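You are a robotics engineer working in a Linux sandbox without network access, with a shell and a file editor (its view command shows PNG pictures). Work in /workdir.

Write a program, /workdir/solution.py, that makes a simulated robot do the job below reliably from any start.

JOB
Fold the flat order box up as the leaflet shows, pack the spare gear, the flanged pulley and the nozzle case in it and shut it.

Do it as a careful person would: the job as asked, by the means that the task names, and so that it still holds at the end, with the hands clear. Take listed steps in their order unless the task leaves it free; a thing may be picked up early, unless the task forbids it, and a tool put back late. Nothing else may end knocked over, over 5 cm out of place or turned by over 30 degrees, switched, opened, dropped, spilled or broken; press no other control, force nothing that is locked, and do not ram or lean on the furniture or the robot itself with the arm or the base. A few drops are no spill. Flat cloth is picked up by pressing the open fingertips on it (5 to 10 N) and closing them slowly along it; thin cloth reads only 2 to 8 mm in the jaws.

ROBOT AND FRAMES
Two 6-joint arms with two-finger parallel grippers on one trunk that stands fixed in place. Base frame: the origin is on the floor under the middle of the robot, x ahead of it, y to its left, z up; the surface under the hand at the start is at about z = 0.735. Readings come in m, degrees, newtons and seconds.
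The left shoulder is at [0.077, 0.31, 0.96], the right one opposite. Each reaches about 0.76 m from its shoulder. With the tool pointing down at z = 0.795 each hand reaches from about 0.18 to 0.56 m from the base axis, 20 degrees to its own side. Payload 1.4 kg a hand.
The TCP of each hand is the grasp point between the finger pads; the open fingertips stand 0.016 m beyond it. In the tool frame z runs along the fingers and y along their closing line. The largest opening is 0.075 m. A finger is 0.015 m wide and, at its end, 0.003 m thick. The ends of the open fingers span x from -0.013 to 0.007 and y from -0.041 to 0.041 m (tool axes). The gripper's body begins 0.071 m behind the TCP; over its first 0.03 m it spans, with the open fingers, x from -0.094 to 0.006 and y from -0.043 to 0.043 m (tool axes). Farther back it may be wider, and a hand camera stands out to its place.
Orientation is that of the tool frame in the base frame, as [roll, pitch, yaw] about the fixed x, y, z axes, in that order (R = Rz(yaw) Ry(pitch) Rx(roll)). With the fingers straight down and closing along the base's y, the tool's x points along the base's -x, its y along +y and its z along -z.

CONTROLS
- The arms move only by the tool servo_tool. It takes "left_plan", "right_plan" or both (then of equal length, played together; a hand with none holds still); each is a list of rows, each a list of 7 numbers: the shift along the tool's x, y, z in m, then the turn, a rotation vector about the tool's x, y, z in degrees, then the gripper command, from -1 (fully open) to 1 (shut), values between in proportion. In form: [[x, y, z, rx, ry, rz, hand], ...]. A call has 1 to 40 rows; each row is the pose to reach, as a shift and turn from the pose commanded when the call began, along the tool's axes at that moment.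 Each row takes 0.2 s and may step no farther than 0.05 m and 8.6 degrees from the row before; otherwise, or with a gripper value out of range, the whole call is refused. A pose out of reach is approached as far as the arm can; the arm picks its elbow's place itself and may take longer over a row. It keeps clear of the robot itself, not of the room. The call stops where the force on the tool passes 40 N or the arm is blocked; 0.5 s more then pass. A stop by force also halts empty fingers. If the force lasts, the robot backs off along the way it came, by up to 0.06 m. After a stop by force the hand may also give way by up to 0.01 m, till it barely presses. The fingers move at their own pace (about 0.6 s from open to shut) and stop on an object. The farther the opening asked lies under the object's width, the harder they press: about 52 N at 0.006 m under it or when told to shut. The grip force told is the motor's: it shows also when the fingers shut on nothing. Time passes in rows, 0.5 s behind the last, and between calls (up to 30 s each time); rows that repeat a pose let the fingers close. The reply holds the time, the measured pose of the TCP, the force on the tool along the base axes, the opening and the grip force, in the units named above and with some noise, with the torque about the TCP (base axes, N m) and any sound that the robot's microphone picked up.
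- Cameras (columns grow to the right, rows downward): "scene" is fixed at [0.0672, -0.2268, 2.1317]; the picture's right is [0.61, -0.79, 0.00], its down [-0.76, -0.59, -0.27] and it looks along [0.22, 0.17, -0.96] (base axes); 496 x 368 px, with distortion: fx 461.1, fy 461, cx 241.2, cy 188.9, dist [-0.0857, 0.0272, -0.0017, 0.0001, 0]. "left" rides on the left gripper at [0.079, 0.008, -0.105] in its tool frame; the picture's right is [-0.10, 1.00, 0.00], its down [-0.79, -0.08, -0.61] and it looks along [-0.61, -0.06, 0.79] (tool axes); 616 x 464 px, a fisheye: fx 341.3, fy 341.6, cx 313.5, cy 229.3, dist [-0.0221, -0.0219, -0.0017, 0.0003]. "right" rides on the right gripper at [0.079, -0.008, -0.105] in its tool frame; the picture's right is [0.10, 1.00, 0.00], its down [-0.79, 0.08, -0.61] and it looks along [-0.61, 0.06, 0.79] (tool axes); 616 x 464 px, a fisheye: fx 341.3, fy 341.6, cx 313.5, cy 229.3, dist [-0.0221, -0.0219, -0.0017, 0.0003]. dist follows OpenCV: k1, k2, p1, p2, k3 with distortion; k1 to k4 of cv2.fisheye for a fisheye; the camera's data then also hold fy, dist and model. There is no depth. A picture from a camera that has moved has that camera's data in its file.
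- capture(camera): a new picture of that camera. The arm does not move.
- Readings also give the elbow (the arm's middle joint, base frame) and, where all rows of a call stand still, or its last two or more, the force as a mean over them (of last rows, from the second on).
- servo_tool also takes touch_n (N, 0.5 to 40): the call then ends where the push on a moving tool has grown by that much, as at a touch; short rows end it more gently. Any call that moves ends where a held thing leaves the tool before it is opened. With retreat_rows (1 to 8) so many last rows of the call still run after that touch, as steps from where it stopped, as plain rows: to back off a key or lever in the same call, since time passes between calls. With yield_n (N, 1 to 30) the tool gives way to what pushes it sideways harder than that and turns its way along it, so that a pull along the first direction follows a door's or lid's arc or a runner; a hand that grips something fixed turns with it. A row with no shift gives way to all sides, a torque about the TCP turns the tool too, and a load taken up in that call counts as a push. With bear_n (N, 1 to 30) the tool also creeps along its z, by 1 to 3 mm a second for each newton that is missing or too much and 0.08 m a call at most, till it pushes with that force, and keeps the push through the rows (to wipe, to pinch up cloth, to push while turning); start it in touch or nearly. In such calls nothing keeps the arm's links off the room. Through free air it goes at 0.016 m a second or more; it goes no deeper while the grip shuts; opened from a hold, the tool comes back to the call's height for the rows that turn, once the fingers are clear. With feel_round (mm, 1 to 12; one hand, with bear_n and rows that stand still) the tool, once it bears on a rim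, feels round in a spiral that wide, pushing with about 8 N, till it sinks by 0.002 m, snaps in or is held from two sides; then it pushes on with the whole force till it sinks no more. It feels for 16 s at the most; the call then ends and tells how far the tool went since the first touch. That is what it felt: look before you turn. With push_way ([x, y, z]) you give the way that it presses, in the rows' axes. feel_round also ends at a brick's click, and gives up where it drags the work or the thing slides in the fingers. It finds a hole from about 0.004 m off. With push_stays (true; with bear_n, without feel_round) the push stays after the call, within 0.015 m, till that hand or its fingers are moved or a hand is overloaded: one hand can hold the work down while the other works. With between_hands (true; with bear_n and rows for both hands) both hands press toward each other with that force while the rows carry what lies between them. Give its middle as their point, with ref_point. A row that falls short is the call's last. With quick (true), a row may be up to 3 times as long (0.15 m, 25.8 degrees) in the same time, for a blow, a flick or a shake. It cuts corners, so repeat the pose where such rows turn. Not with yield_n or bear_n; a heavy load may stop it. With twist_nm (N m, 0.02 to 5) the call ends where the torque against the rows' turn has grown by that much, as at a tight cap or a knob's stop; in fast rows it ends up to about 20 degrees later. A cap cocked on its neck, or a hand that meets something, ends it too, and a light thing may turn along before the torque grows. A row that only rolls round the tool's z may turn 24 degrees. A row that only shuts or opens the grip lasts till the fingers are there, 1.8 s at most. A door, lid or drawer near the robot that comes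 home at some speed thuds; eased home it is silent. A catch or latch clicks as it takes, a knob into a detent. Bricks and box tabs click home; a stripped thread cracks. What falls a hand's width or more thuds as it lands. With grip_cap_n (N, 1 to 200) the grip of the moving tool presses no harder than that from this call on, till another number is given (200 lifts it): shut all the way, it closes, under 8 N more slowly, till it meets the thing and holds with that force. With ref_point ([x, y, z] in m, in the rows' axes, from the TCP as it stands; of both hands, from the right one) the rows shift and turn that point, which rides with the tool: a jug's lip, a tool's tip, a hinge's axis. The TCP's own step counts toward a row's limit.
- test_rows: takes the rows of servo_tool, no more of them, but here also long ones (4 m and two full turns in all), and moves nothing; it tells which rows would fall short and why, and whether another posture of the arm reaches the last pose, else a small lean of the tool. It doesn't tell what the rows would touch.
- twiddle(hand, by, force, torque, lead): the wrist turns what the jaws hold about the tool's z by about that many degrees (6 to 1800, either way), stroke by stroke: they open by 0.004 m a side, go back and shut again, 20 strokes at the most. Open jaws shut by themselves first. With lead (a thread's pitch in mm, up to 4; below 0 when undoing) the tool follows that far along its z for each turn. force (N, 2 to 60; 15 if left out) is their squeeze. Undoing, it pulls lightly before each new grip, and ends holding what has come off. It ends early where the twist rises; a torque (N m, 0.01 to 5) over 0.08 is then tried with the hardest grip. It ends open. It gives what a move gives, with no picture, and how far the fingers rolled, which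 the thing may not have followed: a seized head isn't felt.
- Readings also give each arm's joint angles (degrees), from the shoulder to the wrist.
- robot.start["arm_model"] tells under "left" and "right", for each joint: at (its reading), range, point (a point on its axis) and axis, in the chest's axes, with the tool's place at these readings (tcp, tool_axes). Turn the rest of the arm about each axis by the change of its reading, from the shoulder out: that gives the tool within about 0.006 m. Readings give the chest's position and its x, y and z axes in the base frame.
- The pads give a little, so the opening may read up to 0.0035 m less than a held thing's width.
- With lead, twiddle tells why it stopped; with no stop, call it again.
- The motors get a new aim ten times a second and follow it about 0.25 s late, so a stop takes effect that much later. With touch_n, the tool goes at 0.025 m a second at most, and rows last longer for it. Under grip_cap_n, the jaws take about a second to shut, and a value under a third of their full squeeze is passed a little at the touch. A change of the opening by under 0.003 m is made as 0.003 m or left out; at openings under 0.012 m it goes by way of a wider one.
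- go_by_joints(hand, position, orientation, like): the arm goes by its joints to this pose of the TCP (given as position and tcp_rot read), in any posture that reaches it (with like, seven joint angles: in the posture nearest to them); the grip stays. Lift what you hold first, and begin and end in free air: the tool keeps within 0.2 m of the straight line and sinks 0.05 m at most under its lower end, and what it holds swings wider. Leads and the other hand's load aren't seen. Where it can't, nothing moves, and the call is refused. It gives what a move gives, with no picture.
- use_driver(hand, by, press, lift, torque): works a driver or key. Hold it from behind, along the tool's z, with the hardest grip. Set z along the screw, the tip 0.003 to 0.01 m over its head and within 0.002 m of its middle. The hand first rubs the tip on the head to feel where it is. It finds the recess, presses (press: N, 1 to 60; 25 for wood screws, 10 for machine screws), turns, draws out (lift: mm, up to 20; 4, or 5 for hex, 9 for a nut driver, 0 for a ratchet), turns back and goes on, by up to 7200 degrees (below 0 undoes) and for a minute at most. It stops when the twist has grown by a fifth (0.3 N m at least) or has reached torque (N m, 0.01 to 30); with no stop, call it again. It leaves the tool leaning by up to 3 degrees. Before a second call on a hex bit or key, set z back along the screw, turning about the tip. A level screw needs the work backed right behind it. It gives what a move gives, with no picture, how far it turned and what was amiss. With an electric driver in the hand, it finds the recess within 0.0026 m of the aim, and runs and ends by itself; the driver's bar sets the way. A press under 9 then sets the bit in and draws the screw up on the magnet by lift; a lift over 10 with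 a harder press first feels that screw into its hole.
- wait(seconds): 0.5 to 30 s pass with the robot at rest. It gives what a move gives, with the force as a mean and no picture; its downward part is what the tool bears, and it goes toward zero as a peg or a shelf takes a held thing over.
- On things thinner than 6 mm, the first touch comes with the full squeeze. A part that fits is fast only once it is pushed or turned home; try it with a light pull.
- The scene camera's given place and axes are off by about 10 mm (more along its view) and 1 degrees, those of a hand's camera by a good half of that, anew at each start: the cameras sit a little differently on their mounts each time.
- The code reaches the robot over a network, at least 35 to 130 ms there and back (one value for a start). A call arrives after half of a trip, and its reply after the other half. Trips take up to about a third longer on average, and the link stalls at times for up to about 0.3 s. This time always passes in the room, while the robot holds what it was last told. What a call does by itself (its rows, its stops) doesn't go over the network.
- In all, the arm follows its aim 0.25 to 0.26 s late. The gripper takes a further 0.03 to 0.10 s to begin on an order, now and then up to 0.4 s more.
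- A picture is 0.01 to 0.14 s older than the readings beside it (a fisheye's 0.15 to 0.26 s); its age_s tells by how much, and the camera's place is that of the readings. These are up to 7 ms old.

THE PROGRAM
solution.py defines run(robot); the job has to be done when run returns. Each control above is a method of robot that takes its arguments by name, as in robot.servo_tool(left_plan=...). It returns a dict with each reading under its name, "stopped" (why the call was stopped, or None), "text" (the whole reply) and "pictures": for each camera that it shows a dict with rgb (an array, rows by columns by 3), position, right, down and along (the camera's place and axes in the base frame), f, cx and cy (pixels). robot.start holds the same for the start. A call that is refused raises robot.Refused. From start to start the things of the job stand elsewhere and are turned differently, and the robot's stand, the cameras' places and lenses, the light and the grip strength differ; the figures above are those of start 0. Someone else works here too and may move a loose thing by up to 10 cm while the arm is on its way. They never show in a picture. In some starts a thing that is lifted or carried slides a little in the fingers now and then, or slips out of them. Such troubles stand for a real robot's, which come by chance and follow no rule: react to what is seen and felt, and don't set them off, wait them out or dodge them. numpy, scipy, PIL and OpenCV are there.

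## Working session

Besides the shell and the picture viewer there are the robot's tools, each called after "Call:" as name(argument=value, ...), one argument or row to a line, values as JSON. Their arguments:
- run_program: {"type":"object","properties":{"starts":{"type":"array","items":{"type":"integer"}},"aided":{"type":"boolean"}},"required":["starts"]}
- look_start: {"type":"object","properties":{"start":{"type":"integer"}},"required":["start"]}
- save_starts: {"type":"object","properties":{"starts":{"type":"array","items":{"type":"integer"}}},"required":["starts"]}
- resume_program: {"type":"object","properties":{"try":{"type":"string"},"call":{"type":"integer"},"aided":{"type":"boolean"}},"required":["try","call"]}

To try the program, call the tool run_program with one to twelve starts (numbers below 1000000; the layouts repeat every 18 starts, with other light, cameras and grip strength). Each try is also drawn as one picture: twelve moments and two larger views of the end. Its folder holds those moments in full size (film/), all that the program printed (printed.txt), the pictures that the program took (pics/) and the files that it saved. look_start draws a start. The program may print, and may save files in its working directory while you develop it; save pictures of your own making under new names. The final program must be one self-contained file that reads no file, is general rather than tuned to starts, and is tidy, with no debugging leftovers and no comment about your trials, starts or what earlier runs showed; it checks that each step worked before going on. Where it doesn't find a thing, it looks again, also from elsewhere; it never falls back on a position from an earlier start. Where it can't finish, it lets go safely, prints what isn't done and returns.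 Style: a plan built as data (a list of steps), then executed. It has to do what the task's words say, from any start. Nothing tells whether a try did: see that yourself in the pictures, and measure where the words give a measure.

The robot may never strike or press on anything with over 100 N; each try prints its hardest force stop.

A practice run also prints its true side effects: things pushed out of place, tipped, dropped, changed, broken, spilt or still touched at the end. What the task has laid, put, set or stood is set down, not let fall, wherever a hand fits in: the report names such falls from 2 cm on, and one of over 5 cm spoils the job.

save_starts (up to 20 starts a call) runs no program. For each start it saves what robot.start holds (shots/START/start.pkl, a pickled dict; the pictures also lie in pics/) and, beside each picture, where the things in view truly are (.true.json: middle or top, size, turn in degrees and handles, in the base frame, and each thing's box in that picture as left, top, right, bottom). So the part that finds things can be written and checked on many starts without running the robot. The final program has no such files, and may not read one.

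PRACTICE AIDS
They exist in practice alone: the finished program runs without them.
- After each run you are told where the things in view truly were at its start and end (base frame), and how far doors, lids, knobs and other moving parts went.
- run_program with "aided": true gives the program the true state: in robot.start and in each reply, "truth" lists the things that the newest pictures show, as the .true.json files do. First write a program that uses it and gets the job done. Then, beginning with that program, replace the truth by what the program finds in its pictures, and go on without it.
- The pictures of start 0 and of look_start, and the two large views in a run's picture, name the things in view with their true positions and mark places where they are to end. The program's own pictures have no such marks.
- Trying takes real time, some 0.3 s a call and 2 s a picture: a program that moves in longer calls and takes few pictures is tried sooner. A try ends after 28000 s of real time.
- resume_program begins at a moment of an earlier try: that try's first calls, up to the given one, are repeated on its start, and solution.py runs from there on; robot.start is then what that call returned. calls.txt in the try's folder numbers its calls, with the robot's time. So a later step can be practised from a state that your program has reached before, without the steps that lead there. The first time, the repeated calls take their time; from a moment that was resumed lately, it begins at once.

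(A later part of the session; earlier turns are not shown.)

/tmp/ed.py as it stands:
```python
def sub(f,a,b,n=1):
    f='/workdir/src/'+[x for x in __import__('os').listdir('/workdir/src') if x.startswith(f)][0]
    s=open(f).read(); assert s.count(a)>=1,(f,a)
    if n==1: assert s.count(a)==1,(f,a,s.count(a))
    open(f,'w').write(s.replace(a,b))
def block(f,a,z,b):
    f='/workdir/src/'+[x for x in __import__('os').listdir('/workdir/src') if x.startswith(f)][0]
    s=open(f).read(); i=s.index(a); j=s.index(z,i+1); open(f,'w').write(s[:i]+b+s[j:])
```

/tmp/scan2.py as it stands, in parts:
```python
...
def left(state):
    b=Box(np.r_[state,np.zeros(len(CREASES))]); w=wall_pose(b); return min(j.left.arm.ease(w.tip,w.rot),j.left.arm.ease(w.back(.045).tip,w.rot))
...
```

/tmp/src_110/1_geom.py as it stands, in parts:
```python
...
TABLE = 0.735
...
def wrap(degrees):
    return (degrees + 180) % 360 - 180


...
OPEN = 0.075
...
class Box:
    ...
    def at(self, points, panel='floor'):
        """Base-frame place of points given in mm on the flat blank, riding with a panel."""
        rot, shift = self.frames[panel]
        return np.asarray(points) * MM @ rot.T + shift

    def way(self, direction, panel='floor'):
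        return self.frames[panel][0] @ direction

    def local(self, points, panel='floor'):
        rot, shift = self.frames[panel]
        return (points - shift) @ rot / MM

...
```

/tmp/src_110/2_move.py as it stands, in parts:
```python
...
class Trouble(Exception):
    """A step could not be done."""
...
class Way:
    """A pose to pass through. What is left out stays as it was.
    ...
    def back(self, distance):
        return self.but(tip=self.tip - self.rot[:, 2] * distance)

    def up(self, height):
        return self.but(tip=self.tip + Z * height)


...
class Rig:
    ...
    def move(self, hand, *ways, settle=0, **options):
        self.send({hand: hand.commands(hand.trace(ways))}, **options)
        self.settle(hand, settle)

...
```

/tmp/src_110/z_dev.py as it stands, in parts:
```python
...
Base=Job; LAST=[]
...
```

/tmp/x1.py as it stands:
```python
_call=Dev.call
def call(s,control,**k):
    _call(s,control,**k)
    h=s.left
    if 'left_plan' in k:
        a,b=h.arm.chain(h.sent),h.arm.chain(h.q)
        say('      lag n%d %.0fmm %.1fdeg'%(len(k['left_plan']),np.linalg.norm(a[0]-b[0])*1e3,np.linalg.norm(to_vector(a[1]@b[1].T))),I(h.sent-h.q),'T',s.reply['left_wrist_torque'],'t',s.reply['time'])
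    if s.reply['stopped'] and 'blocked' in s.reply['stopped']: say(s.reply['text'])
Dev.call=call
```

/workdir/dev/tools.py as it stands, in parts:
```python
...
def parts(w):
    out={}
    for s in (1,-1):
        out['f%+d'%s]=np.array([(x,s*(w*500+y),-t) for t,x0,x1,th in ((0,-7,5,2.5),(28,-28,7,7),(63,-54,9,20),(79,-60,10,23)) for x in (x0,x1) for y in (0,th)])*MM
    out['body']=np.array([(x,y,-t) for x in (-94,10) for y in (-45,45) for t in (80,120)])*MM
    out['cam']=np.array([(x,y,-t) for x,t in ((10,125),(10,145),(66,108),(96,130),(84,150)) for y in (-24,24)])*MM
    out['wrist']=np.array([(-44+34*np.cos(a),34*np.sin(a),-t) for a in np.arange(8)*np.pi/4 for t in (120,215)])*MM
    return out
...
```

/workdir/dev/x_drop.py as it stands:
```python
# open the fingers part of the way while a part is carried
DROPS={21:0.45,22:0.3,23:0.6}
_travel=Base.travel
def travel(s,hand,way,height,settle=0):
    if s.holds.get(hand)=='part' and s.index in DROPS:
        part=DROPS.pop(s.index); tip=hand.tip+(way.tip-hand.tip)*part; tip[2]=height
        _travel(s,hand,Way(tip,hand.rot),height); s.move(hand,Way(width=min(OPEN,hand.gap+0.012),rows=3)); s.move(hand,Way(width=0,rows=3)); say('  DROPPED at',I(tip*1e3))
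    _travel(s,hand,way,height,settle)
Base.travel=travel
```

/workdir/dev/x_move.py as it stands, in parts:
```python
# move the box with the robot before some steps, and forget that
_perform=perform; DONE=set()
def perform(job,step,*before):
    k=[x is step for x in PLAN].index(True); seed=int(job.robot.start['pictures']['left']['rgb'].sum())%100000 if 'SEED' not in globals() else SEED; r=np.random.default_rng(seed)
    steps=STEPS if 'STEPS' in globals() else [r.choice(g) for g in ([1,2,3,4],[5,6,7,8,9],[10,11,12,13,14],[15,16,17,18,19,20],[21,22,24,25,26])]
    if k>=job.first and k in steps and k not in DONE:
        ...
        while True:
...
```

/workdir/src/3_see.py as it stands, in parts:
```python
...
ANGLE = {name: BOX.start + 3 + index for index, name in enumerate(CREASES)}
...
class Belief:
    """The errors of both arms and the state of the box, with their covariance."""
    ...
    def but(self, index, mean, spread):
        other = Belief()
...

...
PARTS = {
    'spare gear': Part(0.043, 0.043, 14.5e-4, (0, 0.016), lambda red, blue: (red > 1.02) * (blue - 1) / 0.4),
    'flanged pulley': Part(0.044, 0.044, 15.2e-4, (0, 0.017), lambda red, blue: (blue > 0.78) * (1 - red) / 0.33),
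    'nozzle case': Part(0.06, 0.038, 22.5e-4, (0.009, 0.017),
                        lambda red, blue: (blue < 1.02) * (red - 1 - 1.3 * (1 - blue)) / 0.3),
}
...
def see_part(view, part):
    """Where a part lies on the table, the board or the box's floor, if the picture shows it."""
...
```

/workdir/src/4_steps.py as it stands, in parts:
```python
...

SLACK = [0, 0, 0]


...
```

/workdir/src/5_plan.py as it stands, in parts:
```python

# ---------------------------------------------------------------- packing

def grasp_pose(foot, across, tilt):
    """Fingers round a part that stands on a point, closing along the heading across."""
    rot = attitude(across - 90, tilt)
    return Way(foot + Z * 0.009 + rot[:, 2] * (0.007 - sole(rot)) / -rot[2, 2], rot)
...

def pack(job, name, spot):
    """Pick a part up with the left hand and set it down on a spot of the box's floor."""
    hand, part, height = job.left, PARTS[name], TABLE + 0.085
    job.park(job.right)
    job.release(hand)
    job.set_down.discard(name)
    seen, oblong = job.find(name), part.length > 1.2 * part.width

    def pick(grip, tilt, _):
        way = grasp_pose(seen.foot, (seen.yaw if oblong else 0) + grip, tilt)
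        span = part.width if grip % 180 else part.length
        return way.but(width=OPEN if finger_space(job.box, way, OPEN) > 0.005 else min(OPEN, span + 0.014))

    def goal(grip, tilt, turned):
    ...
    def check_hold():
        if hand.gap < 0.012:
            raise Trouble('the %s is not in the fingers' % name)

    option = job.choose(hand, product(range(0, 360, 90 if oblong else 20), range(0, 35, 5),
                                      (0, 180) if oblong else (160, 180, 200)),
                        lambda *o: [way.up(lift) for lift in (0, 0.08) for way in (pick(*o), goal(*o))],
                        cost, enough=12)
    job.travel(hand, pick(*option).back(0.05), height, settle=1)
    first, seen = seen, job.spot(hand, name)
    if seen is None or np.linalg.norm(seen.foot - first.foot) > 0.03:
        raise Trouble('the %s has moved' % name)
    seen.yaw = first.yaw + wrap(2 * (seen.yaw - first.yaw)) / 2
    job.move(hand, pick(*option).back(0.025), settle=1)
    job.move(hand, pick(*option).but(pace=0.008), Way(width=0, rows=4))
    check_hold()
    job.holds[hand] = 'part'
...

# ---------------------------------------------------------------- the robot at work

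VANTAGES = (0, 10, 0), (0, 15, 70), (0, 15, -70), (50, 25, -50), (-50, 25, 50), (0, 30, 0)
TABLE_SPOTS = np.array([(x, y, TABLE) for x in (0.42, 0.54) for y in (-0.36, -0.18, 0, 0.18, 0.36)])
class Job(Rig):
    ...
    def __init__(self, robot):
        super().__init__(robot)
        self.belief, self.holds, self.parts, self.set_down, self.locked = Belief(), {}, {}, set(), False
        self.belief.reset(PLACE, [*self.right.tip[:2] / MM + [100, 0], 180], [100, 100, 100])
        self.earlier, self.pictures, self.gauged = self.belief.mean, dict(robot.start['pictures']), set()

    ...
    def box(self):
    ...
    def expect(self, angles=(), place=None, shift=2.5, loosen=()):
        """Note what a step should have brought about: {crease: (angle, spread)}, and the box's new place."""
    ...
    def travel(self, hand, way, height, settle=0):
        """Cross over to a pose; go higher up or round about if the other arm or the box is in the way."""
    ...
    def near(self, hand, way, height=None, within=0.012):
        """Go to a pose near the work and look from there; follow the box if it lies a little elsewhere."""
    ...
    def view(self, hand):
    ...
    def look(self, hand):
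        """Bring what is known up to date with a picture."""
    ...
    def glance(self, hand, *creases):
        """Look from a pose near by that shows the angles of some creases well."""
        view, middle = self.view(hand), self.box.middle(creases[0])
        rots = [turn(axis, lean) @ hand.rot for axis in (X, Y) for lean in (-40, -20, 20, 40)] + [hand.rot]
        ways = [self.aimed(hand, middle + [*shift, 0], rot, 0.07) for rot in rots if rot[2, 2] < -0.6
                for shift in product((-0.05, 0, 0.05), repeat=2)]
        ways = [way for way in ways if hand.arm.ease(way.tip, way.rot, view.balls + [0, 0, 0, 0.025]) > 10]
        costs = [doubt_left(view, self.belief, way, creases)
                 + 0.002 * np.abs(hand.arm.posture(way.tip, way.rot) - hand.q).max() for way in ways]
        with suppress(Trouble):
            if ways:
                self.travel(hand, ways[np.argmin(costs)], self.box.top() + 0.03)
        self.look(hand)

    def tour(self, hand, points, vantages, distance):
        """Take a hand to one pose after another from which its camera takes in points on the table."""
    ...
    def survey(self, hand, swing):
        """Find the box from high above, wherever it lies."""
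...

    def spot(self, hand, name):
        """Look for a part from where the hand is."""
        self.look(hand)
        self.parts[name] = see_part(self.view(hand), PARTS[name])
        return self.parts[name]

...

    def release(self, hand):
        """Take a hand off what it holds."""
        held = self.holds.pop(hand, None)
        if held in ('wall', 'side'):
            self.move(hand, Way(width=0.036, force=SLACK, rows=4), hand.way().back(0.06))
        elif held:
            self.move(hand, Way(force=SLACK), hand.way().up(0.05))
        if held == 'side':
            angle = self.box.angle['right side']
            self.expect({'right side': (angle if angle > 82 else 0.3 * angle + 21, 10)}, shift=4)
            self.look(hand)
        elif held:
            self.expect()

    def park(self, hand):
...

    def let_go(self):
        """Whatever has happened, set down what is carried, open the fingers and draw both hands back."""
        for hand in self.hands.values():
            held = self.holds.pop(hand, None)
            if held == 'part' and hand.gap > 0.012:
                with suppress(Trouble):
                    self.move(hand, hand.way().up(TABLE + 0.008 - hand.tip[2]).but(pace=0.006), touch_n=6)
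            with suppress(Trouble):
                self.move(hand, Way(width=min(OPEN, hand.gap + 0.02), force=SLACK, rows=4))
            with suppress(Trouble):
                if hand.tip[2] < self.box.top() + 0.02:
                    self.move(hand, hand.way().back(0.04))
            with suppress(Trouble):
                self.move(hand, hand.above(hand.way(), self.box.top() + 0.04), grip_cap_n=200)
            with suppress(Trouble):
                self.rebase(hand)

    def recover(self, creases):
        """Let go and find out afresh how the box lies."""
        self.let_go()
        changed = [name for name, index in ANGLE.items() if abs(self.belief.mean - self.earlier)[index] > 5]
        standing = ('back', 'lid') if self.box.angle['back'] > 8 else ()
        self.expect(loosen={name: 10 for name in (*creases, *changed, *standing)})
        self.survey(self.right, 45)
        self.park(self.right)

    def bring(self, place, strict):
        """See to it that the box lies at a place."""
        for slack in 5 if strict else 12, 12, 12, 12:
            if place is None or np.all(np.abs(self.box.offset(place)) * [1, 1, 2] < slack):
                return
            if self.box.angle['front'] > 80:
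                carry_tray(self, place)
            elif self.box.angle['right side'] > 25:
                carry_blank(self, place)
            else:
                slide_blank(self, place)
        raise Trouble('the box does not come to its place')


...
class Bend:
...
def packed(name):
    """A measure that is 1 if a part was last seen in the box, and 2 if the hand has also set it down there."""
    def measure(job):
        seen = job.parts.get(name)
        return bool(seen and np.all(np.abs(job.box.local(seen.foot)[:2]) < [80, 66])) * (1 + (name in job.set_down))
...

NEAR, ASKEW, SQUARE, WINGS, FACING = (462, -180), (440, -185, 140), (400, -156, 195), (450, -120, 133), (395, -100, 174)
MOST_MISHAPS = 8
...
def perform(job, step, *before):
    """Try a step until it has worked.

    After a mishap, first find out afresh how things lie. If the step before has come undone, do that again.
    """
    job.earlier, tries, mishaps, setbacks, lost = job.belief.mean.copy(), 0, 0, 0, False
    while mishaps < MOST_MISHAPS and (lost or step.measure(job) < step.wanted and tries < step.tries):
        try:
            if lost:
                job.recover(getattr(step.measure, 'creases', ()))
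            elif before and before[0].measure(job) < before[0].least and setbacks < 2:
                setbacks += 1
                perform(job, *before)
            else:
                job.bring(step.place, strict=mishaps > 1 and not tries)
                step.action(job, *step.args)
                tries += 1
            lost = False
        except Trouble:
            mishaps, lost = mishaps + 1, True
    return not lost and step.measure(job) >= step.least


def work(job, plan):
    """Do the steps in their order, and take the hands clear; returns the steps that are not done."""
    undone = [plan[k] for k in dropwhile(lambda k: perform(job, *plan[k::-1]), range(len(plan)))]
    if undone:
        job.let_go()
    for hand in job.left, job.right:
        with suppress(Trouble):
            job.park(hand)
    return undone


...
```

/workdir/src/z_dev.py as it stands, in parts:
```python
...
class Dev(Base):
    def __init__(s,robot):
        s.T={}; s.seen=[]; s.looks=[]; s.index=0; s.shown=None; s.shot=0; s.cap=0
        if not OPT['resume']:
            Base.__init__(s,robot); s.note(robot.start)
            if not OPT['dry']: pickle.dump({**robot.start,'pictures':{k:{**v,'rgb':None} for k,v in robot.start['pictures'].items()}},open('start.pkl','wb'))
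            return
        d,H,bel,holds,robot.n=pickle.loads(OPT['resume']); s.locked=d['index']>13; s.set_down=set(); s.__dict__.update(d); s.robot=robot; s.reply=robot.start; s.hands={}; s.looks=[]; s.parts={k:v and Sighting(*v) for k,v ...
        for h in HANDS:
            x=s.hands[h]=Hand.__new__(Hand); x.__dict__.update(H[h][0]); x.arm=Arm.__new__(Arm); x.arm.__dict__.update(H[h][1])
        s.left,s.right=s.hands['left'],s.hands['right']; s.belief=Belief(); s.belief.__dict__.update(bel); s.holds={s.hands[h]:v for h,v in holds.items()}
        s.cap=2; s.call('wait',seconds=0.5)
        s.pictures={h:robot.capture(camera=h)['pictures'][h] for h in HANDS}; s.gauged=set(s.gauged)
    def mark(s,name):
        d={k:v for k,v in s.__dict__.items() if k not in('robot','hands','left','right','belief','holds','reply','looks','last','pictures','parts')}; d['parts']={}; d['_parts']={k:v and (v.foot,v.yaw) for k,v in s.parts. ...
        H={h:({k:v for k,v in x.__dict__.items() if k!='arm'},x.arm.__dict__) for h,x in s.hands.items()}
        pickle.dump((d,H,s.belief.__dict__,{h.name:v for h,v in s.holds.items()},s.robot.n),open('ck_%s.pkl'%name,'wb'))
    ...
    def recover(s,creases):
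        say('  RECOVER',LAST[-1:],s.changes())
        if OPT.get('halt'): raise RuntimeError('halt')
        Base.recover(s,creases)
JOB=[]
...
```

```bash
cd /workdir; cp -r src /tmp/src_115; cat > /tmp/e1.py <<'EOF'
exec(open('/tmp/ed.py').read())
block('5','def pack(job, name, spot):','    def pick(grip','''def put_down(job, way):
    """Set the part in the left hand down and draw the fingers back; tells whether it was held until it stood."""
    hand = job.left
    job.move(hand, way.back(0.025), settle=2)
    job.move(hand, way.but(width=0, pace=0.006), Way(force=-3 * Z, rows=2))
    held, job.picked = hand.gap > THINNEST_PART, None
    job.move(hand, Way(width=min(OPEN, hand.gap + 0.014), force=SLACK, rows=3))
    job.move(hand, hand.way().back(0.03), hand.way().back(0.03).up(0.05).but(width=OPEN))
    return held


def pack(job, name, spot):
    """Pick a part up with the left hand and set it down on a spot of the box's floor."""
    hand, part = job.left, PARTS[name]
    job.park(job.right)
    job.release(hand)
    job.set_down.discard(name)
    seen, oblong = job.find(name), part.length > 1.2 * part.width

''')
sub('5',"if hand.gap < 0.012:\n            raise Trouble('the %s is not in","if hand.gap < THINNEST_PART:\n            raise Trouble('the %s is not in")
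block('5',"    job.travel(hand, pick(*option).back(0.05), height, settle=1)","# ---------------------------------------------------------------- the robot at work",'''    job.travel(hand, pick(*option).back(0.05), CARRYING_HEIGHT, settle=1)
    first, seen = seen, job.spot(hand, name) or seen
    if np.linalg.norm(seen.foot - first.foot) > 0.03:
        raise Trouble('the %s has moved' % name)
    seen.yaw = first.yaw + wrap(2 * (seen.yaw - first.yaw)) / 2
    job.move(hand, pick(*option).back(0.025), settle=1)
    job.move(hand, pick(*option).but(pace=0.008), Way(width=0, rows=4))
    check_hold()
    job.picked = hand.way()
    job.stowed.pop(name, None)
    job.near(hand, goal(*option).back(0.075), CARRYING_HEIGHT, within=0.02)
    check_hold()
    if put_down(job, goal(*option)):
        job.set_down.add(name)
    job.expect()
    if not job.spot(hand, name):
        job.find(name)


''')
sub('5','''# ---------------------------------------------------------------- packing
''','''# ---------------------------------------------------------------- packing

CARRYING_HEIGHT, THINNEST_PART = TABLE + 0.085, 0.012

''')
sub('5','''        self.belief, self.holds, self.parts, self.set_down, self.locked = Belief(), {}, {}, set(), False
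''','''        self.belief, self.holds, self.locked = Belief(), {}, False
        self.parts, self.stowed, self.set_down, self.picked = {}, {}, set(), None
''')
block('5','    def spot(self, hand, name):','    def release(self, hand):','''    def notice(self, view, name):
        """A part, if a picture shows it. A place on the box's floor is kept in the box's frame, as it moves along."""
        seen = see_part(view, PARTS[name])
        if seen:
            self.parts[name], self.stowed[name] = seen, self.box.local(seen.foot)
            if np.any(np.abs(self.stowed[name][:2]) > [80, 66]):
                del self.stowed[name]
        return seen

    def spot(self, hand, name):
        """Look for a part from where the hand is."""
        self.look(hand)
        return self.notice(self.view(hand), name)

    def find(self, name):
        """Look round for a part, beginning where it was seen last, and then straight at it."""
        seen = self.parts.get(name) or see_part(self.view(self.left), PARTS[name])
        first = self.box.origin + Y * 0.22 if seen is None else seen.foot
        first = self.box.at(self.stowed.pop(name)) if name in self.stowed else first
        spots = [first, self.box.origin] + sorted(TABLE_SPOTS, key=lambda spot: np.linalg.norm(spot - first))
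        for _ in range(2):
            views = self.tour(self.left, spots, VANTAGES[::5], 0.14)
            seen = next(filter(None, (self.notice(view, name) for view in views)), None)
            if seen is None:
                raise Trouble('the %s is not to be seen' % name)
            if np.linalg.norm(seen.foot - spots[0]) < 0.06:
                break
            spots.insert(0, seen.foot)
        return seen

''')
sub('5',"self.move(hand, Way(width=0.036, force=SLACK, rows=4), hand.way().back(0.06))","self.move(hand, Way(force=SLACK), Way(width=0.036, rows=4), hand.way().back(0.06))")
block('5','    def let_go(self):','            with suppress(Trouble):\n                self.move(hand, Way(width=min(OPEN, hand.gap + 0.02)','''    def let_go(self):
        """Whatever has happened, put a carried part back, open the fingers and draw both hands back."""
        for _ in range(3):
            if self.picked and self.left.gap > THINNEST_PART:
                with suppress(Trouble):
                    self.travel(self.left, self.picked.back(0.04), CARRYING_HEIGHT)
                    put_down(self, self.picked)
        self.holds, self.picked = {}, None
        for hand in self.hands.values():
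''')
sub('5',"self.move(hand, Way(width=min(OPEN, hand.gap + 0.02), force=SLACK, rows=4))","self.move(hand, Way(force=SLACK), Way(width=min(OPEN, hand.gap + 0.02), rows=4))")
block('5','    def recover(self, creases):','    def bring(self, place, strict):','''    def recover(self, creases):
        """Let go and find out afresh how the box lies; tells whether that has worked."""
        changed = [name for name, index in ANGLE.items() if abs(self.belief.mean - self.earlier)[index] > 5]
        standing = ('back', 'lid') if self.box.angle['back'] > 8 else ()
        for _ in range(5):
            self.let_go()
            self.expect(loosen={name: 10 for name in (*creases, *changed, *standing)})
            with suppress(Trouble):
                self.survey(self.right, 45)
                self.park(self.right)
                return True
        return False

''')
block('5','    def measure(job):','NEAR, ASKEW','''    return lambda job: (name in job.stowed) * (1 + (name in job.set_down))


''')
block('5','    job.earlier, tries, mishaps, setbacks, lost','def work(job, plan):','''    job.earlier, tries, mishaps, setbacks = job.belief.mean.copy(), 0, 0, 0
    while step.measure(job) < step.wanted and tries < step.tries and mishaps < MOST_MISHAPS:
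        try:
            if before and before[0].measure(job) < before[0].least and setbacks < 2:
                setbacks += 1
                perform(job, *before)
            else:
                job.bring(step.place, strict=mishaps > 1 and not tries)
                step.action(job, *step.args)
                tries += 1
        except Trouble:
            mishaps += 1
            if not job.recover(getattr(step.measure, 'creases', ())):
                return False
    return step.measure(job) >= step.least


''')
sub('z',"        Base.recover(s,creases)","        return Base.recover(s,creases)")
sub('z',"s.set_down=set(); ","s.set_down=set(); s.stowed={}; s.picked=None; ")
sub('z',"'last','pictures','parts')}","'last','pictures','parts','picked')}")
EOF
python3 /tmp/e1.py; grep -n "height=TABLE + 0.085\|TABLE + 0.085" src/*.py; sed -n 1,85p src/5_plan.py; sed -i "s/s.holds.get(hand)=='part'/s.picked/" dev/x_drop.py; cat dry.py | head -40
```

```text
src/4_steps.py:71:        job.near(hand, wall_pose(job.box).back(0.045).but(width=0.04), height=TABLE + 0.085)
src/4_steps.py:451:    job.travel(right, entry.back(0.045), TABLE + 0.085)
src/4_steps.py:582:    job.near(left, nudge_pose(-105, 45), height=TABLE + 0.085)
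src/5_plan.py:5:CARRYING_HEIGHT, THINNEST_PART = TABLE + 0.085, 0.012


# ---------------------------------------------------------------- packing

CARRYING_HEIGHT, THINNEST_PART = TABLE + 0.085, 0.012


def grasp_pose(foot, across, tilt):
    """Fingers round a part that stands on a point, closing along the heading across."""
    rot = attitude(across - 90, tilt)
    return Way(foot + Z * 0.009 + rot[:, 2] * (0.007 - sole(rot)) / -rot[2, 2], rot)


def finger_space(box, way, width):
    """How far the fingers stay from the card that stands round them."""
    edge = np.vstack([np.linspace(FINGER[k], FINGER[k + 8], 9) for k in (1, 3)]) + Y * width / 2
    points = way.tip + np.vstack([edge, edge * [1, -1, 1]]) @ way.rot.T
    return space_to(box, np.c_[points + Z * 0.012, np.zeros(len(points))])


def put_down(job, way):
    """Set the part in the left hand down and draw the fingers back; tells whether it was held until it stood."""
    hand = job.left
    job.move(hand, way.back(0.025), settle=2)
    job.move(hand, way.but(width=0, pace=0.006), Way(force=-3 * Z, rows=2))
    held, job.picked = hand.gap > THINNEST_PART, None
    job.move(hand, Way(width=min(OPEN, hand.gap + 0.014), force=SLACK, rows=3))
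    job.move(hand, hand.way().back(0.03), hand.way().back(0.03).up(0.05).but(width=OPEN))
    return held


def pack(job, name, spot):
    """Pick a part up with the left hand and set it down on a spot of the box's floor."""
    hand, part = job.left, PARTS[name]
    job.park(job.right)
    job.release(hand)
    job.set_down.discard(name)
    seen, oblong = job.find(name), part.length > 1.2 * part.width

    def pick(grip, tilt, _):
        way = grasp_pose(seen.foot, (seen.yaw if oblong else 0) + grip, tilt)
        span = part.width if grip % 180 else part.length
        return way.but(width=OPEN if finger_space(job.box, way, OPEN) > 0.005 else min(OPEN, span + 0.014))

    def goal(grip, tilt, turned):
        return grasp_pose(job.box.at([*spot, CARD]), job.box.yaw + turned + oblong * grip, tilt)

    def cost(grip, tilt, turned):
        way = pick(grip, tilt, turned)
        return (0.1 * tilt + bool(turned % 180) + 5 * bool(oblong and grip % 180)
                + 2 * abs(way.rot[:, 1] @ unit(way.tip - hand.arm.points[0]))
                + 2 * max(0, 5 - finger_space(job.box, way, way.width) / MM))

    def check_hold():
        if hand.gap < THINNEST_PART:
            raise Trouble('the %s is not in the fingers' % name)

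    option = job.choose(hand, product(range(0, 360, 90 if oblong else 20), range(0, 35, 5),
                                      (0, 180) if oblong else (160, 180, 200)),
                        lambda *o: [way.up(lift) for lift in (0, 0.08) for way in (pick(*o), goal(*o))],
                        cost, enough=12)
    job.travel(hand, pick(*option).back(0.05), CARRYING_HEIGHT, settle=1)
    first, seen = seen, job.spot(hand, name) or seen
    if np.linalg.norm(seen.foot - first.foot) > 0.03:
        raise Trouble('the %s has moved' % name)
    seen.yaw = first.yaw + wrap(2 * (seen.yaw - first.yaw)) / 2
    job.move(hand, pick(*option).back(0.025), settle=1)
    job.move(hand, pick(*option).but(pace=0.008), Way(width=0, rows=4))
    check_hold()
    job.picked = hand.way()
    job.stowed.pop(name, None)
    job.near(hand, goal(*option).back(0.075), CARRYING_HEIGHT, within=0.02)
    check_hold()
    if put_down(job, goal(*option)):
        job.set_down.add(name)
    job.expect()
    if not job.spot(hand, name):
        job.find(name)


# ---------------------------------------------------------------- the robot at work

VANTAGES = (0, 10, 0), (0, 15, 70), (0, 15, -70), (50, 25, -50), (-50, 25, 50), (0, 30, 0)
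TABLE_SPOTS = np.array([(x, y, TABLE) for x in (0.42, 0.54) for y in (-0.36, -0.18, 0, 0.18, 0.36)])

import sys,pickle,json,os,numpy as np
os.makedirs('/tmp/dry',exist_ok=True); os.chdir('/tmp/dry')
N={'__name__':'__main__'}; exec(open('/workdir/solution.py').read(),N)
from scipy.spatial.transform import Rotation
S=int(sys.argv[1]) if len(sys.argv)>1 else 3
T={}; exec(open('/workdir/dev/tools.py').read(),T)
class Fake:
    class Refused(Exception): pass
    def __init__(s):
        s.start=pickle.load(open('/workdir/shots/%d/start.pkl'%S,'rb')); s.start['truth']=sum((json.load(open('/workdir/shots/%d/pics/000_%s.true.json'%(S,c)))['things'] for c in('scene','left','right')),[])
        s.r=dict(s.start); s.r['text']='time'; s.r.pop('truth'); s.arm={h:N['Arm'](s.start,h) for h in N['HANDS']}; s.n=0
    def servo_tool(s,**k):
        s.r=dict(s.r); s.n+=1; near=99; bad=None; s.r['text']='time'
        for h in N['HANDS']:
            pl=k.get(h+'_plan')
            if not pl: continue
            p,R=N['read_pose'](s.r,h); q=np.array(s.r[h+'_joint angles'])[N['JOINTS']]
            for row in pl:
                o='left' if h=='right' else 'right'; ap=T['apart'](*sum(([q,0.04] if x==h else [np.array(s.r[o+'_joint angles'])[N['JOINTS']],s.r[o+'_gripper_width']] for x in('left','right')),[])); near=min(near,ap)
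                row=np.array(row); p2=p+R@row[:3]; R2=R@N['from_vector'](row[3:6]); q,m=s.arm[h].solve(p2,R2,q)
                if m>1e-3 or (q<s.arm[h].low).any() or (q>s.arm[h].high).any(): bad=(h,(p2*1e3).round(),q.round())
            s.r[h+'_position']=p2; s.r[h+'_tcp_rot']=Rotation.from_matrix(R2).as_euler('xyz',degrees=True); s.r[h+'_joint angles']=np.insert(q,2,0); s.r[h+'_gripper_width']=max((0.043 if N['JOB'] and N["PLAN"][N["JOB"][0].index].action is N["pack"] else 0.009) if h=='left' else 0.003,(1-row[6])/2*0.075)
        if near<int(os.environ.get('AP',24)): N['say']('   ** call',s.n,'apart %d'%near)
        if bad: N['say']('   ** out of reach',*bad)
        return s.r
    def capture(s,camera): return dict(s.r,pictures=s.start['pictures'])
    def wait(s,seconds): return s.r
    def go_by_joints(s,**k): return s.r
N['OPT'].update(dry=True,resume=None,verbose=False)
exec('''
def _best(view,belief,earlier):
    b=belief.but(BOX,belief.mean[BOX],0.7); n=BOX.start; b.reset(slice(0,n),b.mean[:n],np.r_[ERROR_SPREAD,ERROR_SPREAD]*0.1); return Fit(b,50,1,100)
def search_box(view,belief,swing): return Fit(belief.but(PLACE,truth_state(JOB[0].T)[:3] if swing>90 else belief.mean[PLACE],1))
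def see_fingertips(view,belief,gap): return belief
def _part(view,part):
    s=JOB[0]; name=[k for k in PARTS if PARTS[k] is part][0]; t=s.T[name]
    if s.parts.get(name) and np.linalg.norm(s.left.tip[:2]-s.box.origin[:2])<0.1: return Sighting(s.box.origin,0)
    return Sighting(np.r_[t['centre'][:2],0.746],t['yaw'])
''',N)
LR=[]; _route=N['Hand'].route
```

```bash
cd /workdir; cat > /tmp/e1.py <<'EOF'
exec(open('/tmp/ed.py').read())
sub('5','''    job.set_down.discard(name)
    seen, oblong = job.find(name), part.length > 1.2 * part.width
''','''    seen, oblong = job.find(name), part.length > 1.2 * part.width
    if name in job.stowed and name in job.set_down:
        return
''')
sub('5','''    job.stowed.pop(name, None)
    job.near''','''    job.stowed.pop(name, None)
    job.set_down.discard(name)
    job.near''')
sub('5','''    if not job.spot(hand, name):
        job.find(name)
''','''    job.spot(hand, name)
''')
sub('5','CARRYING_HEIGHT, THINNEST_PART = TABLE + 0.085, 0.012','THINNEST_PART = 0.012')
sub('4','SLACK = [0, 0, 0]\n','SLACK, OVER_WALLS = [0, 0, 0], TABLE + 0.085\n')
EOF
python3 /tmp/e1.py; sed -i 's/CARRYING_HEIGHT/OVER_WALLS/g' src/5_plan.py; sed -i 's/height=TABLE + 0.085/OVER_WALLS/; s/entry.back(0.045), TABLE + 0.085/entry.back(0.045), OVER_WALLS/' src/4_steps.py; grep -n OVER_WALLS src/*.py; python3 b.py verbose=0; python3 dry.py 23 | tail -25; python3 lg.py 115 54 | tail -40 | cut -c1-170
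```

```text
src/4_steps.py:5:SLACK, OVER_WALLS = [0, 0, 0], TABLE + 0.085
src/4_steps.py:71:        job.near(hand, wall_pose(job.box).back(0.045).but(width=0.04), OVER_WALLS)
src/4_steps.py:451:    job.travel(right, entry.back(0.045), OVER_WALLS)
src/4_steps.py:582:    job.near(left, nudge_pose(-105, 45), OVER_WALLS)
src/5_plan.py:63:    job.travel(hand, pick(*option).back(0.05), OVER_WALLS, settle=1)
src/5_plan.py:74:    job.near(hand, goal(*option).back(0.075), OVER_WALLS, within=0.02)
src/5_plan.py:291:                    self.travel(self.left, self.picked.back(0.04), OVER_WALLS)
02 start the left side  # right 18 42,0,-15,-1 # right 31 0,0,-1 ** travel r  {'f+1/right side': 5} # right 31 0,0,-1
03 fold the left side up  # right 34 80,0,0,-1 # right 23 0,0,0,1
04 fold the right side up  # right 21 0,-10,0,-1
05 fold the right front ear in
06 fold the right back ear in 
07 fold the left back ear in 
08 fold the left front ear in 
09 start the inner wall  # right 44 -18,0,1
10 curl the inner wall up 
11 lift the front wall 
12 roll the front wall over th
13 press the tabs home  # right 34 0,0,90
14 raise the back wall and the # right 15 50,-45,1 ** call 189 apart 23
15 stand the back wall up  ** travel r high {}
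16 fold the right wing in  # right 20 8,-1 ** travel r  {'f-1/flap': 7}
17 set the right wing 
18 fold the left wing in  # right 18 0,1 ** travel r  {'f+1/flap': 7}
19 set the left wing 
20 fold the flap  # right 22 -25,-55,1
21 pack the spare gear  # left 25 60,15,180
22 pack the flanged pulley  # left 12 60,30,180
23 pack the nozzle case  # left 24 180,15,0
24 stand the back wall up agai
25 shut the lid 
26 press the lid home  LEFT []
54: [] [1] rs19, rs33, <SHIFT before 2 -44,-63,-3> rs32, [2] ?r56.69 <RECOVER ['the box does not look as expected']> ls1, ls0, ?r64.45 rs34, ls11, ls27, ls40, [3] rs85, !
```

```bash
cd /workdir; for s in 54 55 56 57; do python3 lg.py 115 $s | cut -c1-1800; echo; done
```

```text
54: [] [1] rs19, rs33, <SHIFT before 2 -44,-63,-3> rs32, [2] ?r56.69 <RECOVER ['the box does not look as expected']> ls1, ls0, ?r64.45 rs34, ls11, ls27, ls40, [3] rs85, !l118:rs+8 rs43, ls89 lfe-16 lbe-17, [4] rs84 rfe-11 rbe-12, rs91 rfe-25 rbe-18, !r159:rbe+8 [5] !l162:rbe+7 !r165:rbe+7 rfe82, [6] rbe82, [7] lbe80, lbe84, <SHIFT before 8 74,33,-1> rs91, [8] ?l205.27 <RECOVER ['the box does not look as expected']> lfe-17, lfe-16, ?r215.44 rs90, rs90, lfe79, [9] t5, t7, t9, [10] t60, [11] f42 t43, [12] f90 t83 i96, [13] <SHIFT before 14 83,-5,-13> [14] ?l324.43 <RECOVER ['the box does not look as expected']> b-1 l2, b-3 l4, ?r334.45 b33 l30 fl1, [15] ?r354.73 b42 l32, !r360:b-7l+8 [16] rw76, <SHIFT before 17 43,-75,10> <(shift: the left hand cannot reach [0.532, -0.125, 0.757])> <RECOVER ['the left hand cannot reach [0.532, -0.125, 0.757]']> b41 l27 rw76, b19 l21 rw76, !r381:b-22 [17] rw76, <RECOVER ['the box has moved']> b38 l31 rw76, b38 l30 rw76, rw76, rw82, b34 rw96, [18] lw83, [19] lw93, [20] b37 l30 fl54, [21] rw100, <SHIFT before 22 59,-22,1> !l452:l+7 [22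] ?l468.36 <RECOVER ['the box does not look as expected']> b36 l29, b36 l29, [21] !l483:l+7 !l495:l+8 [23] fl55, fl55, l25 fl56, [24] fl55, ?r543.76 b45 l31 rw95, [25] l59, l59 fl72, b88 l87 fl88, [26] fl87, l93, <LEFT []>

55: [] [1] rs19, rs34, [2] rs37, ls10, ls27, ls36, <SHIFT before 3 75,-12,-1> rs37, [3] ?r109.64 <RECOVER ['the box does not look as expected']> ls40, ls26, !r117:ls-10 ?r117.31 ls36, rs83, !l128:rs+7 rs43, ls86 lfe-16 lbe-13, [4] rs83 rfe-9 rbe-10, rs91 rfe-19 rbe-20, <SHIFT before 5 49,26,-5> rs90, [5] ?l184.55 <RECOVER ['the box does not look as expected']> rfe-20, rfe-17, ?r194.47 rs86, rs90, rs87 rfe82, [6] rbe82, [7] lbe79, lbe83, [8] lfe80, [9] t5, t7, t10, [10] t59, [11] f42 t45, <SHIFT before 12 49,-24,-13> rs86, [12] ?r312.46 <RECOVER ['the box does not look as expected']> f45, f91, !r321:f+51 ?r321.29 rs87, f89 t82 i97, [13] [14] b34 l34 fl1, [15] !r383:l+8 b42 l36 fl4, [16] b38 rw80, [17] rw88, <SHIFT before 18 -57,60,-5> [18] ?l410.38 <RECOVER ['the box does not look as expected']> b26 l31 lw2, !r421:b-12 b30 l46 lw-25, !r421:b-8l+18lw-26 ?r421.45 b35 l32 lw2, lw79, [19] lw93, [20] b35 l35 fl52, [21] rw86, [22] [23] fl52, fl52, ?l496.77 fl52, <SHIFT before 24 85,-31,-13> fl52, [24] ?l511.52 <RECOVER ['the box does not look as expected']> b40 l28, b38 l31, ?r522.43 [23] b44 l38, [25] l62, l65 fl72, b88 l88 fl88, [26] fl87, l93, <LEFT []>

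56: [] [1] rs17, rs32, [2] rs31, ls6, ls25, ls36, [3] rs84, rs43, ls88 lfe-13 lbe-15, <SHIFT before 4 77,-35,5> lfe-13, rs46, [4] ?l141.42 <RECOVER ['the box does not look as expected']> rs45, rs122, !r151:rs+77 ?r151.41 rs54, rs45, rs85 rfe-14 rbe-14, [5] rfe82, [6] rbe82, [7] lbe80, lbe83, [8] lfe80, <SHIFT before 9 -7,-50,14> rs85, [9] ?r232.35 <RECOVER ['the box does not look as expected']> t-2 i-0, t7 i2, !r241:t+7 ?r241.35 rs86, t3, t8, t11, [10] t62, <SHIFT before 11 62,-26,9> rs85, [11] ?r308.30 <RECOVER ['the box does not look as expected']> f1, f52, !r317:f+51 ?r317.45 rs85, f43 t45, [12] f89 t82 i93, [13] [14] b33 l34 fl-1, [15] b39 l37, [16] l33 rw77, !r402:l+8 [17] rw89, [18] b30 lw79, <SHIFT before 19 71,39,5> [19] ?l421.27 <RECOVER ['the box does not look as expected']> b30 l32 lw78, b136 l44 lw92, !r431:b+104l+14lw+11 ?r431.70 lw93, [20] b34 l34 fl52, [21] <SHIFT before 22 28,-91,-13> [22] ?l482.71 <RECOVER ['the left hand cannot reach [0.453, -0.167, 0.799]']> b33 l34, b33 l34, [21] <RECOVER ['the flanged pulley has moved']> b33 l33, b33 l32, lw98, <RECOVER ['the flanged pulley has moved']> b33 l33, b33 l33, lw102, <RECOVER ['the flanged pulley has moved']> b33 l33 rw89, b33 l33 rw89, rw89 lw99, <RECOVER ['the flanged pulley has moved']> b34 l32 rw89, b33 l33 rw89, rw89 lw101, <RECOVER ['the flanged pulley has moved']> b35 l31 rw89, b34 l32 rw89, rw89 lw99, <RECOVER ['the flanged pulley has moved']> b35 l32 rw89, b35 l31 rw89, rw89, <LEFT ['pack the flanged pulley']>

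57: [] <SHIFT before 1 -90,8,4> [1] ?r36.37 <RECOVER ['the box does not look as expected']> rs-0, rs5, ?r44.42 rs-1, rs21, rs36, [2] rs36, ls4, ls16, ls31, [3] rs88, !l134:rs+9 rs48, ls87 lfe-14 lbe-13, [4] lfe-13, rs84 rfe-10 rbe-11, rs90 rfe-20 rbe-22, [5] rfe82, [6] rbe82, <SHIFT before 7 59,-79,10> rs91, [7] ?l205.45 <RECOVER ['the box does not look as expected']> lbe-13, lbe-29, !r215:lbe-17 ?r215.36 rs88, rs90, lbe81, lbe85, [8] lfe79, [9] t5, t8, [10] t60, [11] f40 t45, [12] f90 t82 i97, [13] <SHIFT before 14 36,-45,5> <TROUBLE a move was stopped: stopped in row 2 (left hand): the force on the tool passed its limit at 40 N (the readings are from after the stop); the c>
```

```bash
cd /workdir; (echo "STEPS=[22,23,25]; SEED=5"; cat dev/x_move.py) > /tmp/x1.py; python3 b.py verbose=0 resume=115:56:21 extra=/tmp/x1.py; cat b.py
```

```text
115_start56 call 499
# b.py [key=value ...] [resume=RUN:START:STEP] : build solution.py for development; "final" builds the plain program
import sys,glob,pickle
src=''.join(open(f).read() for f in sorted(glob.glob('/workdir/src/[0-9]_*.py')))
if sys.argv[1:]!=['final']:
    src+=open('/workdir/src/z_dev.py').read(); o={}
    for a in sys.argv[1:]:
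        k,v=a.split('=',1)
        if k=='resume':
            r,s,m=v.split(':'); f=glob.glob('/workdir/runs/%03d_start%s/ck_%s.pkl'%(int(r),s or '*',m))[0]; o[k]=open(f,'rb').read(); print(f.split('/')[-2],'call',pickle.loads(o[k])[-1])
        elif k=='extra': src+=open(v).read()
        else: o[k]=eval(v)
    src+='OPT.update(%r)\n'%o
open('/workdir/solution.py','w').write(src)
```

```bash
cd /workdir; python3 b.py verbose=0 resume=110:49:21 extra=/tmp/x1.py
```

```text
110_start49 call 329
```

Call:
resume_program(
  try="110_start49",
  call=329,
  aided=true,
)

```text
start 49: the program ran to its end; ended at 1225 s after 213 calls; force stops 0; side effects: none; picture: runs/116_start49/film.png
truly, at the start (base frame, m): flat order box middle [0.487, -0.176, 0.736], turned -174.0 degrees; spare gear middle [0.397, 0.159, 0.754], turned -102.0 degrees; flat order box inside top [0.487, -0.178, 0.738], turned -174.0 degrees; flanged pulley middle [0.478, 0.142, 0.754], turned -102.0 degrees; nozzle case middle [0.559, 0.125, 0.754], turned -98.0 degrees; flat order box right front ear middle [0.362, -0.086, 0.736], turned to -0.0 degrees (shut 90.0, open 0.0); flat order box right side middle [0.372, -0.188, 0.736], turned to 0.0 degrees (shut 90.0, open 0.0); flat order box front wall middle [0.477, -0.076, 0.736], turned to -0.0 degrees (shut 90.0, open 0.0); flat order box right back ear middle [0.382, -0.288, 0.736], turned to 0.0 degrees (shut 90.0, open 0.0); flat order box wall top middle [0.474, -0.049, 0.736], turned to -0.0 degrees (shut 90.0, open 0.0); flat order box inner wall middle [0.471, -0.022, 0.736], turned to 0.0 degrees (shut 90.0, open 0.0); flat order box back wall middle [0.497, -0.277, 0.736], turned to -0.0 degrees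 (shut 90.0, open 0.0); flat order box right lid wing middle [0.402, -0.385, 0.736], turned to 0.0 degrees (shut 90.0, open 0.0); flat order box left front ear middle [0.592, -0.063, 0.736], turned to -0.0 degrees (shut 90.0, open 0.0); flat order box left side middle [0.602, -0.165, 0.736], turned to 0.0 degrees (shut 90.0, open 0.0); order board middle [0.473, 0.143, 0.74], turned -102.0 degrees
truly, at the end (base frame, m): flat order box inside top [0.406, -0.098, 0.738], turned 174.0 degrees; order board middle [0.473, 0.143, 0.74], turned -102.0 degrees; flat order box wall top middle [0.413, -0.023, 0.785], turned to 86.7 degrees (shut 90.0, open 0.0); flat order box right back ear middle [0.334, -0.163, 0.761], turned to 89.5 degrees (shut 90.0, open 0.0); flat order box front wall middle [0.414, -0.019, 0.761], turned to 89.4 degrees (shut 90.0, open 0.0); flat order box back wall middle [0.398, -0.173, 0.761], turned to 87.5 degrees (shut 90.0, open 0.0); flat order box inner wall middle [0.413, -0.027, 0.761], turned to 92.4 degrees (shut 90.0, open 0.0); flat order box lid flap middle [0.412, -0.031, 0.762], turned to 86.0 degrees (shut 90.0, open 0.0); flat order box right lid wing middle [0.319, -0.092, 0.765], turned to 91.1 degrees (shut 90.0, open 0.0); flat order box right side middle [0.315, -0.087, 0.761], turned to 89.4 degrees (shut 90.0, open 0.0); flat order box lid middle [0.405, -0.103, 0.783], turned to 93.7 degrees (shut 90.0, open 0.0); flat order box left lid wing middle [0.491, -0.109, 0.765], turned to 93.5 degrees (shut 90.0, open 0.0)
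truly, parts that move: flat order box right front ear turns from 90 (shut) to 0 (open) degrees: -0 at the start, -0 to 89.8 on the way, 89.6 at the end; flat order box right side turns from 90 (shut) to 0 (open) degrees: 0 at the start, 0 to 89.4 on the way, 89.4 at the end; flat order box front wall turns from 90 (shut) to 0 (open) degrees: -0 at the start, -0 to 90.3 on the way, 89.4 at the end; flat order box right back ear turns from 90 (shut) to 0 (open) degrees: 0 at the start, 0 to 90 on the way, 89.5 at the end; flat order box wall top turns from 90 (shut) to 0 (open) degrees: -0 at the start, -0 to 91.5 on the way, 86.7 at the end; flat order box inner wall turns from 90 (shut) to 0 (open) degrees: 0 at the start, 0 to 92.8 on the way, 92.4 at the end; flat order box back wall turns from 90 (shut) to 0 (open) degrees: -0 at the start, -0 to 90.5 on the way, 87.5 at the end; flat order box right lid wing turns from 90 (shut) to 0 (open) degrees: 0 at the start, 0 to 91.5 on the way, 91.1 at the end
```

```bash
cd /workdir; cut -c1-150 runs/116_start49/log.txt
```

```text
21 pack the spare gear (call 332, 804s) 
  part e gear None 397,159,746,78,0
  part e gear 398,158,746,134 397,159,746,78,0
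  l339 n100 .87  | b=32  | E -2,1,0 l+4
  part e gear 396,160,746,154 397,159,746,78,0
  l344 n136 .78  |  | E -3,1,0 l+4
  l351 n140 .91  |  | E -4,2,1 
  part e gear 355,-122,736,91 359,-121,738,12,0
  SHIFT before 22 60,4,-6
  l353 n158 .93  |  | E -3,2,0 l+6
  SHIFTED @460,-99,169 
22 pack the flanged pulley (call 357, 854s) 
  part pulley None 478,142,746,78,0
  part pulley 479,142,746,156 478,142,746,78,0
  part pulley 478,144,746,155 478,142,746,78,0
  l364 n94 .80  |  | E -16,4,3 
  part pulley 480,143,746,140 478,142,746,78,0
  l369 n175 .86  |  | E -4,1,-1 
  RECOVER ['the left hand cannot reach [0.491, -0.13, 0.751]'] 
  r386 n142 .95 b~32 l~35 |  | E -4,-1,0 l+5 fl-3
  r386 n137 .94 b~32 l~35 |  | E -3,0,0 l+5 fl-3
  l389 n159 .94  |  | E -4,1,0 l+5
  part pulley 474,145,746,154 477,146,746,77,0
  l397 n87 .94  | @405,-100,175 t=89 i=90 l=32  | E -4,0,0 
  part pulley 479,146,746,140 477,146,746,77,0
  l402 n142 .85  |  | E -3,1,-1 
  l409 n140 .91  |  | E -2,2,0 
  part pulley 445,-124,736,76 446,-123,738,11,0
  SHIFT before 23 56,-76,8
  l411 n157 .93  |  | E -2,1,0 l+3
  SHIFTED @464,-174,183 
23 pack the nozzle case (call 415, 969s) 
  part e case None 559,125,746,82,0
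  part e case 562,124,746,83 559,125,746,82,0
  part e case 564,125,746,82 559,125,746,82,0
  l422 n12 .31  |  | E -67,71,-8 
  part e case 561,125,746,81 559,125,746,82,0
  l427 n111 .25  |  | E -55,65,-11 b-3 l+3
  RECOVER ['the box does not look as expected'] 
  r444 n144 .88 b~32 l~33 rw~94 |  | E -1,1,0 l+4
  r444 n72 .41 b~84 l~23(3) |  | E -65,79,-7 b+49 l-7 rw-4
  l447 n156 .91  |  | E -2,1,0 
  part e case 566,120,746,81 559,122,746,82,0
  l455 n13 .76  | @400,-107,174  | E -6,4,-1 l+4
  part e case 563,121,746,81 559,122,746,82,0
  l460 n111 .82  |  | E -5,1,0 
  l467 n132 .93  |  | E -4,2,1 l+4
  part e case 395,-82,736,175 399,-81,738,175,0
24 stand the back wall up again (call 467, 1069s) 
  l469 n152 .91  |  | E -4,1,1 
  r472 n57 .96  | i=92 l=31  | E -4,1,0 l+5
  r477 n109 .90 b~44 l~35 rw~90 | b=44 l=35 fl=58  | E -3,2,0 l+4 fl-5
  SHIFT before 25 57,-40,-1
  SHIFTED @455,-146,174 
25 shut the lid (call 481, 1112s) 
  l483 n78 .89  |  | E -8,-1,1 fl-5
  RECOVER ['the box has moved'] 
  r494 n166 .94 b~43 l~38 |  | E -3,0,1 b-3 l+6 fl-4
  r494 n161 .94 b~44 l~37 |  | E -4,-1,1 l+5 fl-4
  l497 n165 .91  |  | E -4,0,1 l+4
  l502 n59 .90  | @405,-102,175 t=87 b=42  | E -3,2,-1 b-3 l+6 fl-4
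  r505 n64 .92  |  | E -3,2,0 l+5 fl-4
  l510 n106 .93 l~60 | b=90 l=60 rbe=90 lbe=90  | E -4,2,0 fl-3
  l520 n141 .92 l~61 fl~73 | @406,-96,175 b=86 l=66 fl=70  | E -3,0,-1 fl+3
  l533 n87 .100 b~88 l~87 fl~88(5) | l=88 fl=90  | E -4,0,0 
26 press the lid home (call 533, 1209s) 
  l535 n101 .93 fl~87(5) |  | E -4,0,0 fl-4
  l541 n91 .92 l~92 | b=88 l=94 fl=86  | E -4,1,0 
LEFT [] 
```

```bash
cd /workdir; python3 b.py final; cat > /tmp/unused.py <<'EOF'
import ast,re,collections
s=open('/workdir/solution.py').read(); t=ast.parse(s)
loads=collections.Counter(n.id for n in ast.walk(t) if isinstance(n,ast.Name) and isinstance(n.ctx,ast.Load))
attrs=collections.Counter(n.attr for n in ast.walk(t) if isinstance(n,ast.Attribute) and isinstance(n.ctx,ast.Load))
for n in t.body:
    names=[]
    if isinstance(n,(ast.Import,ast.ImportFrom)): names=[(a.asname or a.name) for a in n.names]
    elif isinstance(n,(ast.FunctionDef,ast.ClassDef)): names=[n.name]
    elif isinstance(n,ast.Assign): names=[x.id for tt in n.targets for x in ast.walk(tt) if isinstance(x,ast.Name)]
    for k in names:
        if not loads[k]: print('unused global',k)
    if isinstance(n,ast.ClassDef):
        for m in n.body:
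            if isinstance(m,ast.FunctionDef) and not m.name.startswith('__') and not attrs[m.name]: print('unused method',n.name,m.name)
for n in ast.walk(t):
    if isinstance(n,ast.Attribute) and isinstance(n.ctx,ast.Store) and not attrs[n.attr]: print('unused attr',n.attr,n.lineno)
    if isinstance(n,ast.FunctionDef):
        st={x.id for x in ast.walk(n) if isinstance(x,ast.Name) and isinstance(x.ctx,ast.Store)}|{a.arg for a in n.args.args}
        ld={x.id for x in ast.walk(n) if isinstance(x,ast.Name) and isinstance(x.ctx,ast.Load)}
        for k in st-ld-{'_','self'}: print('unused local',n.name,k)
for i,l in enumerate(s.split('\n')):
    if len(l)>120: print('long',i+1)
print(len(s.split('\n')),'lines')
EOF
python3 /tmp/unused.py; python3 b.py verbose=0
```

```text
unused method Hand push
unused method View pixels
unused global run
unused local aimed hand
2204 lines
```

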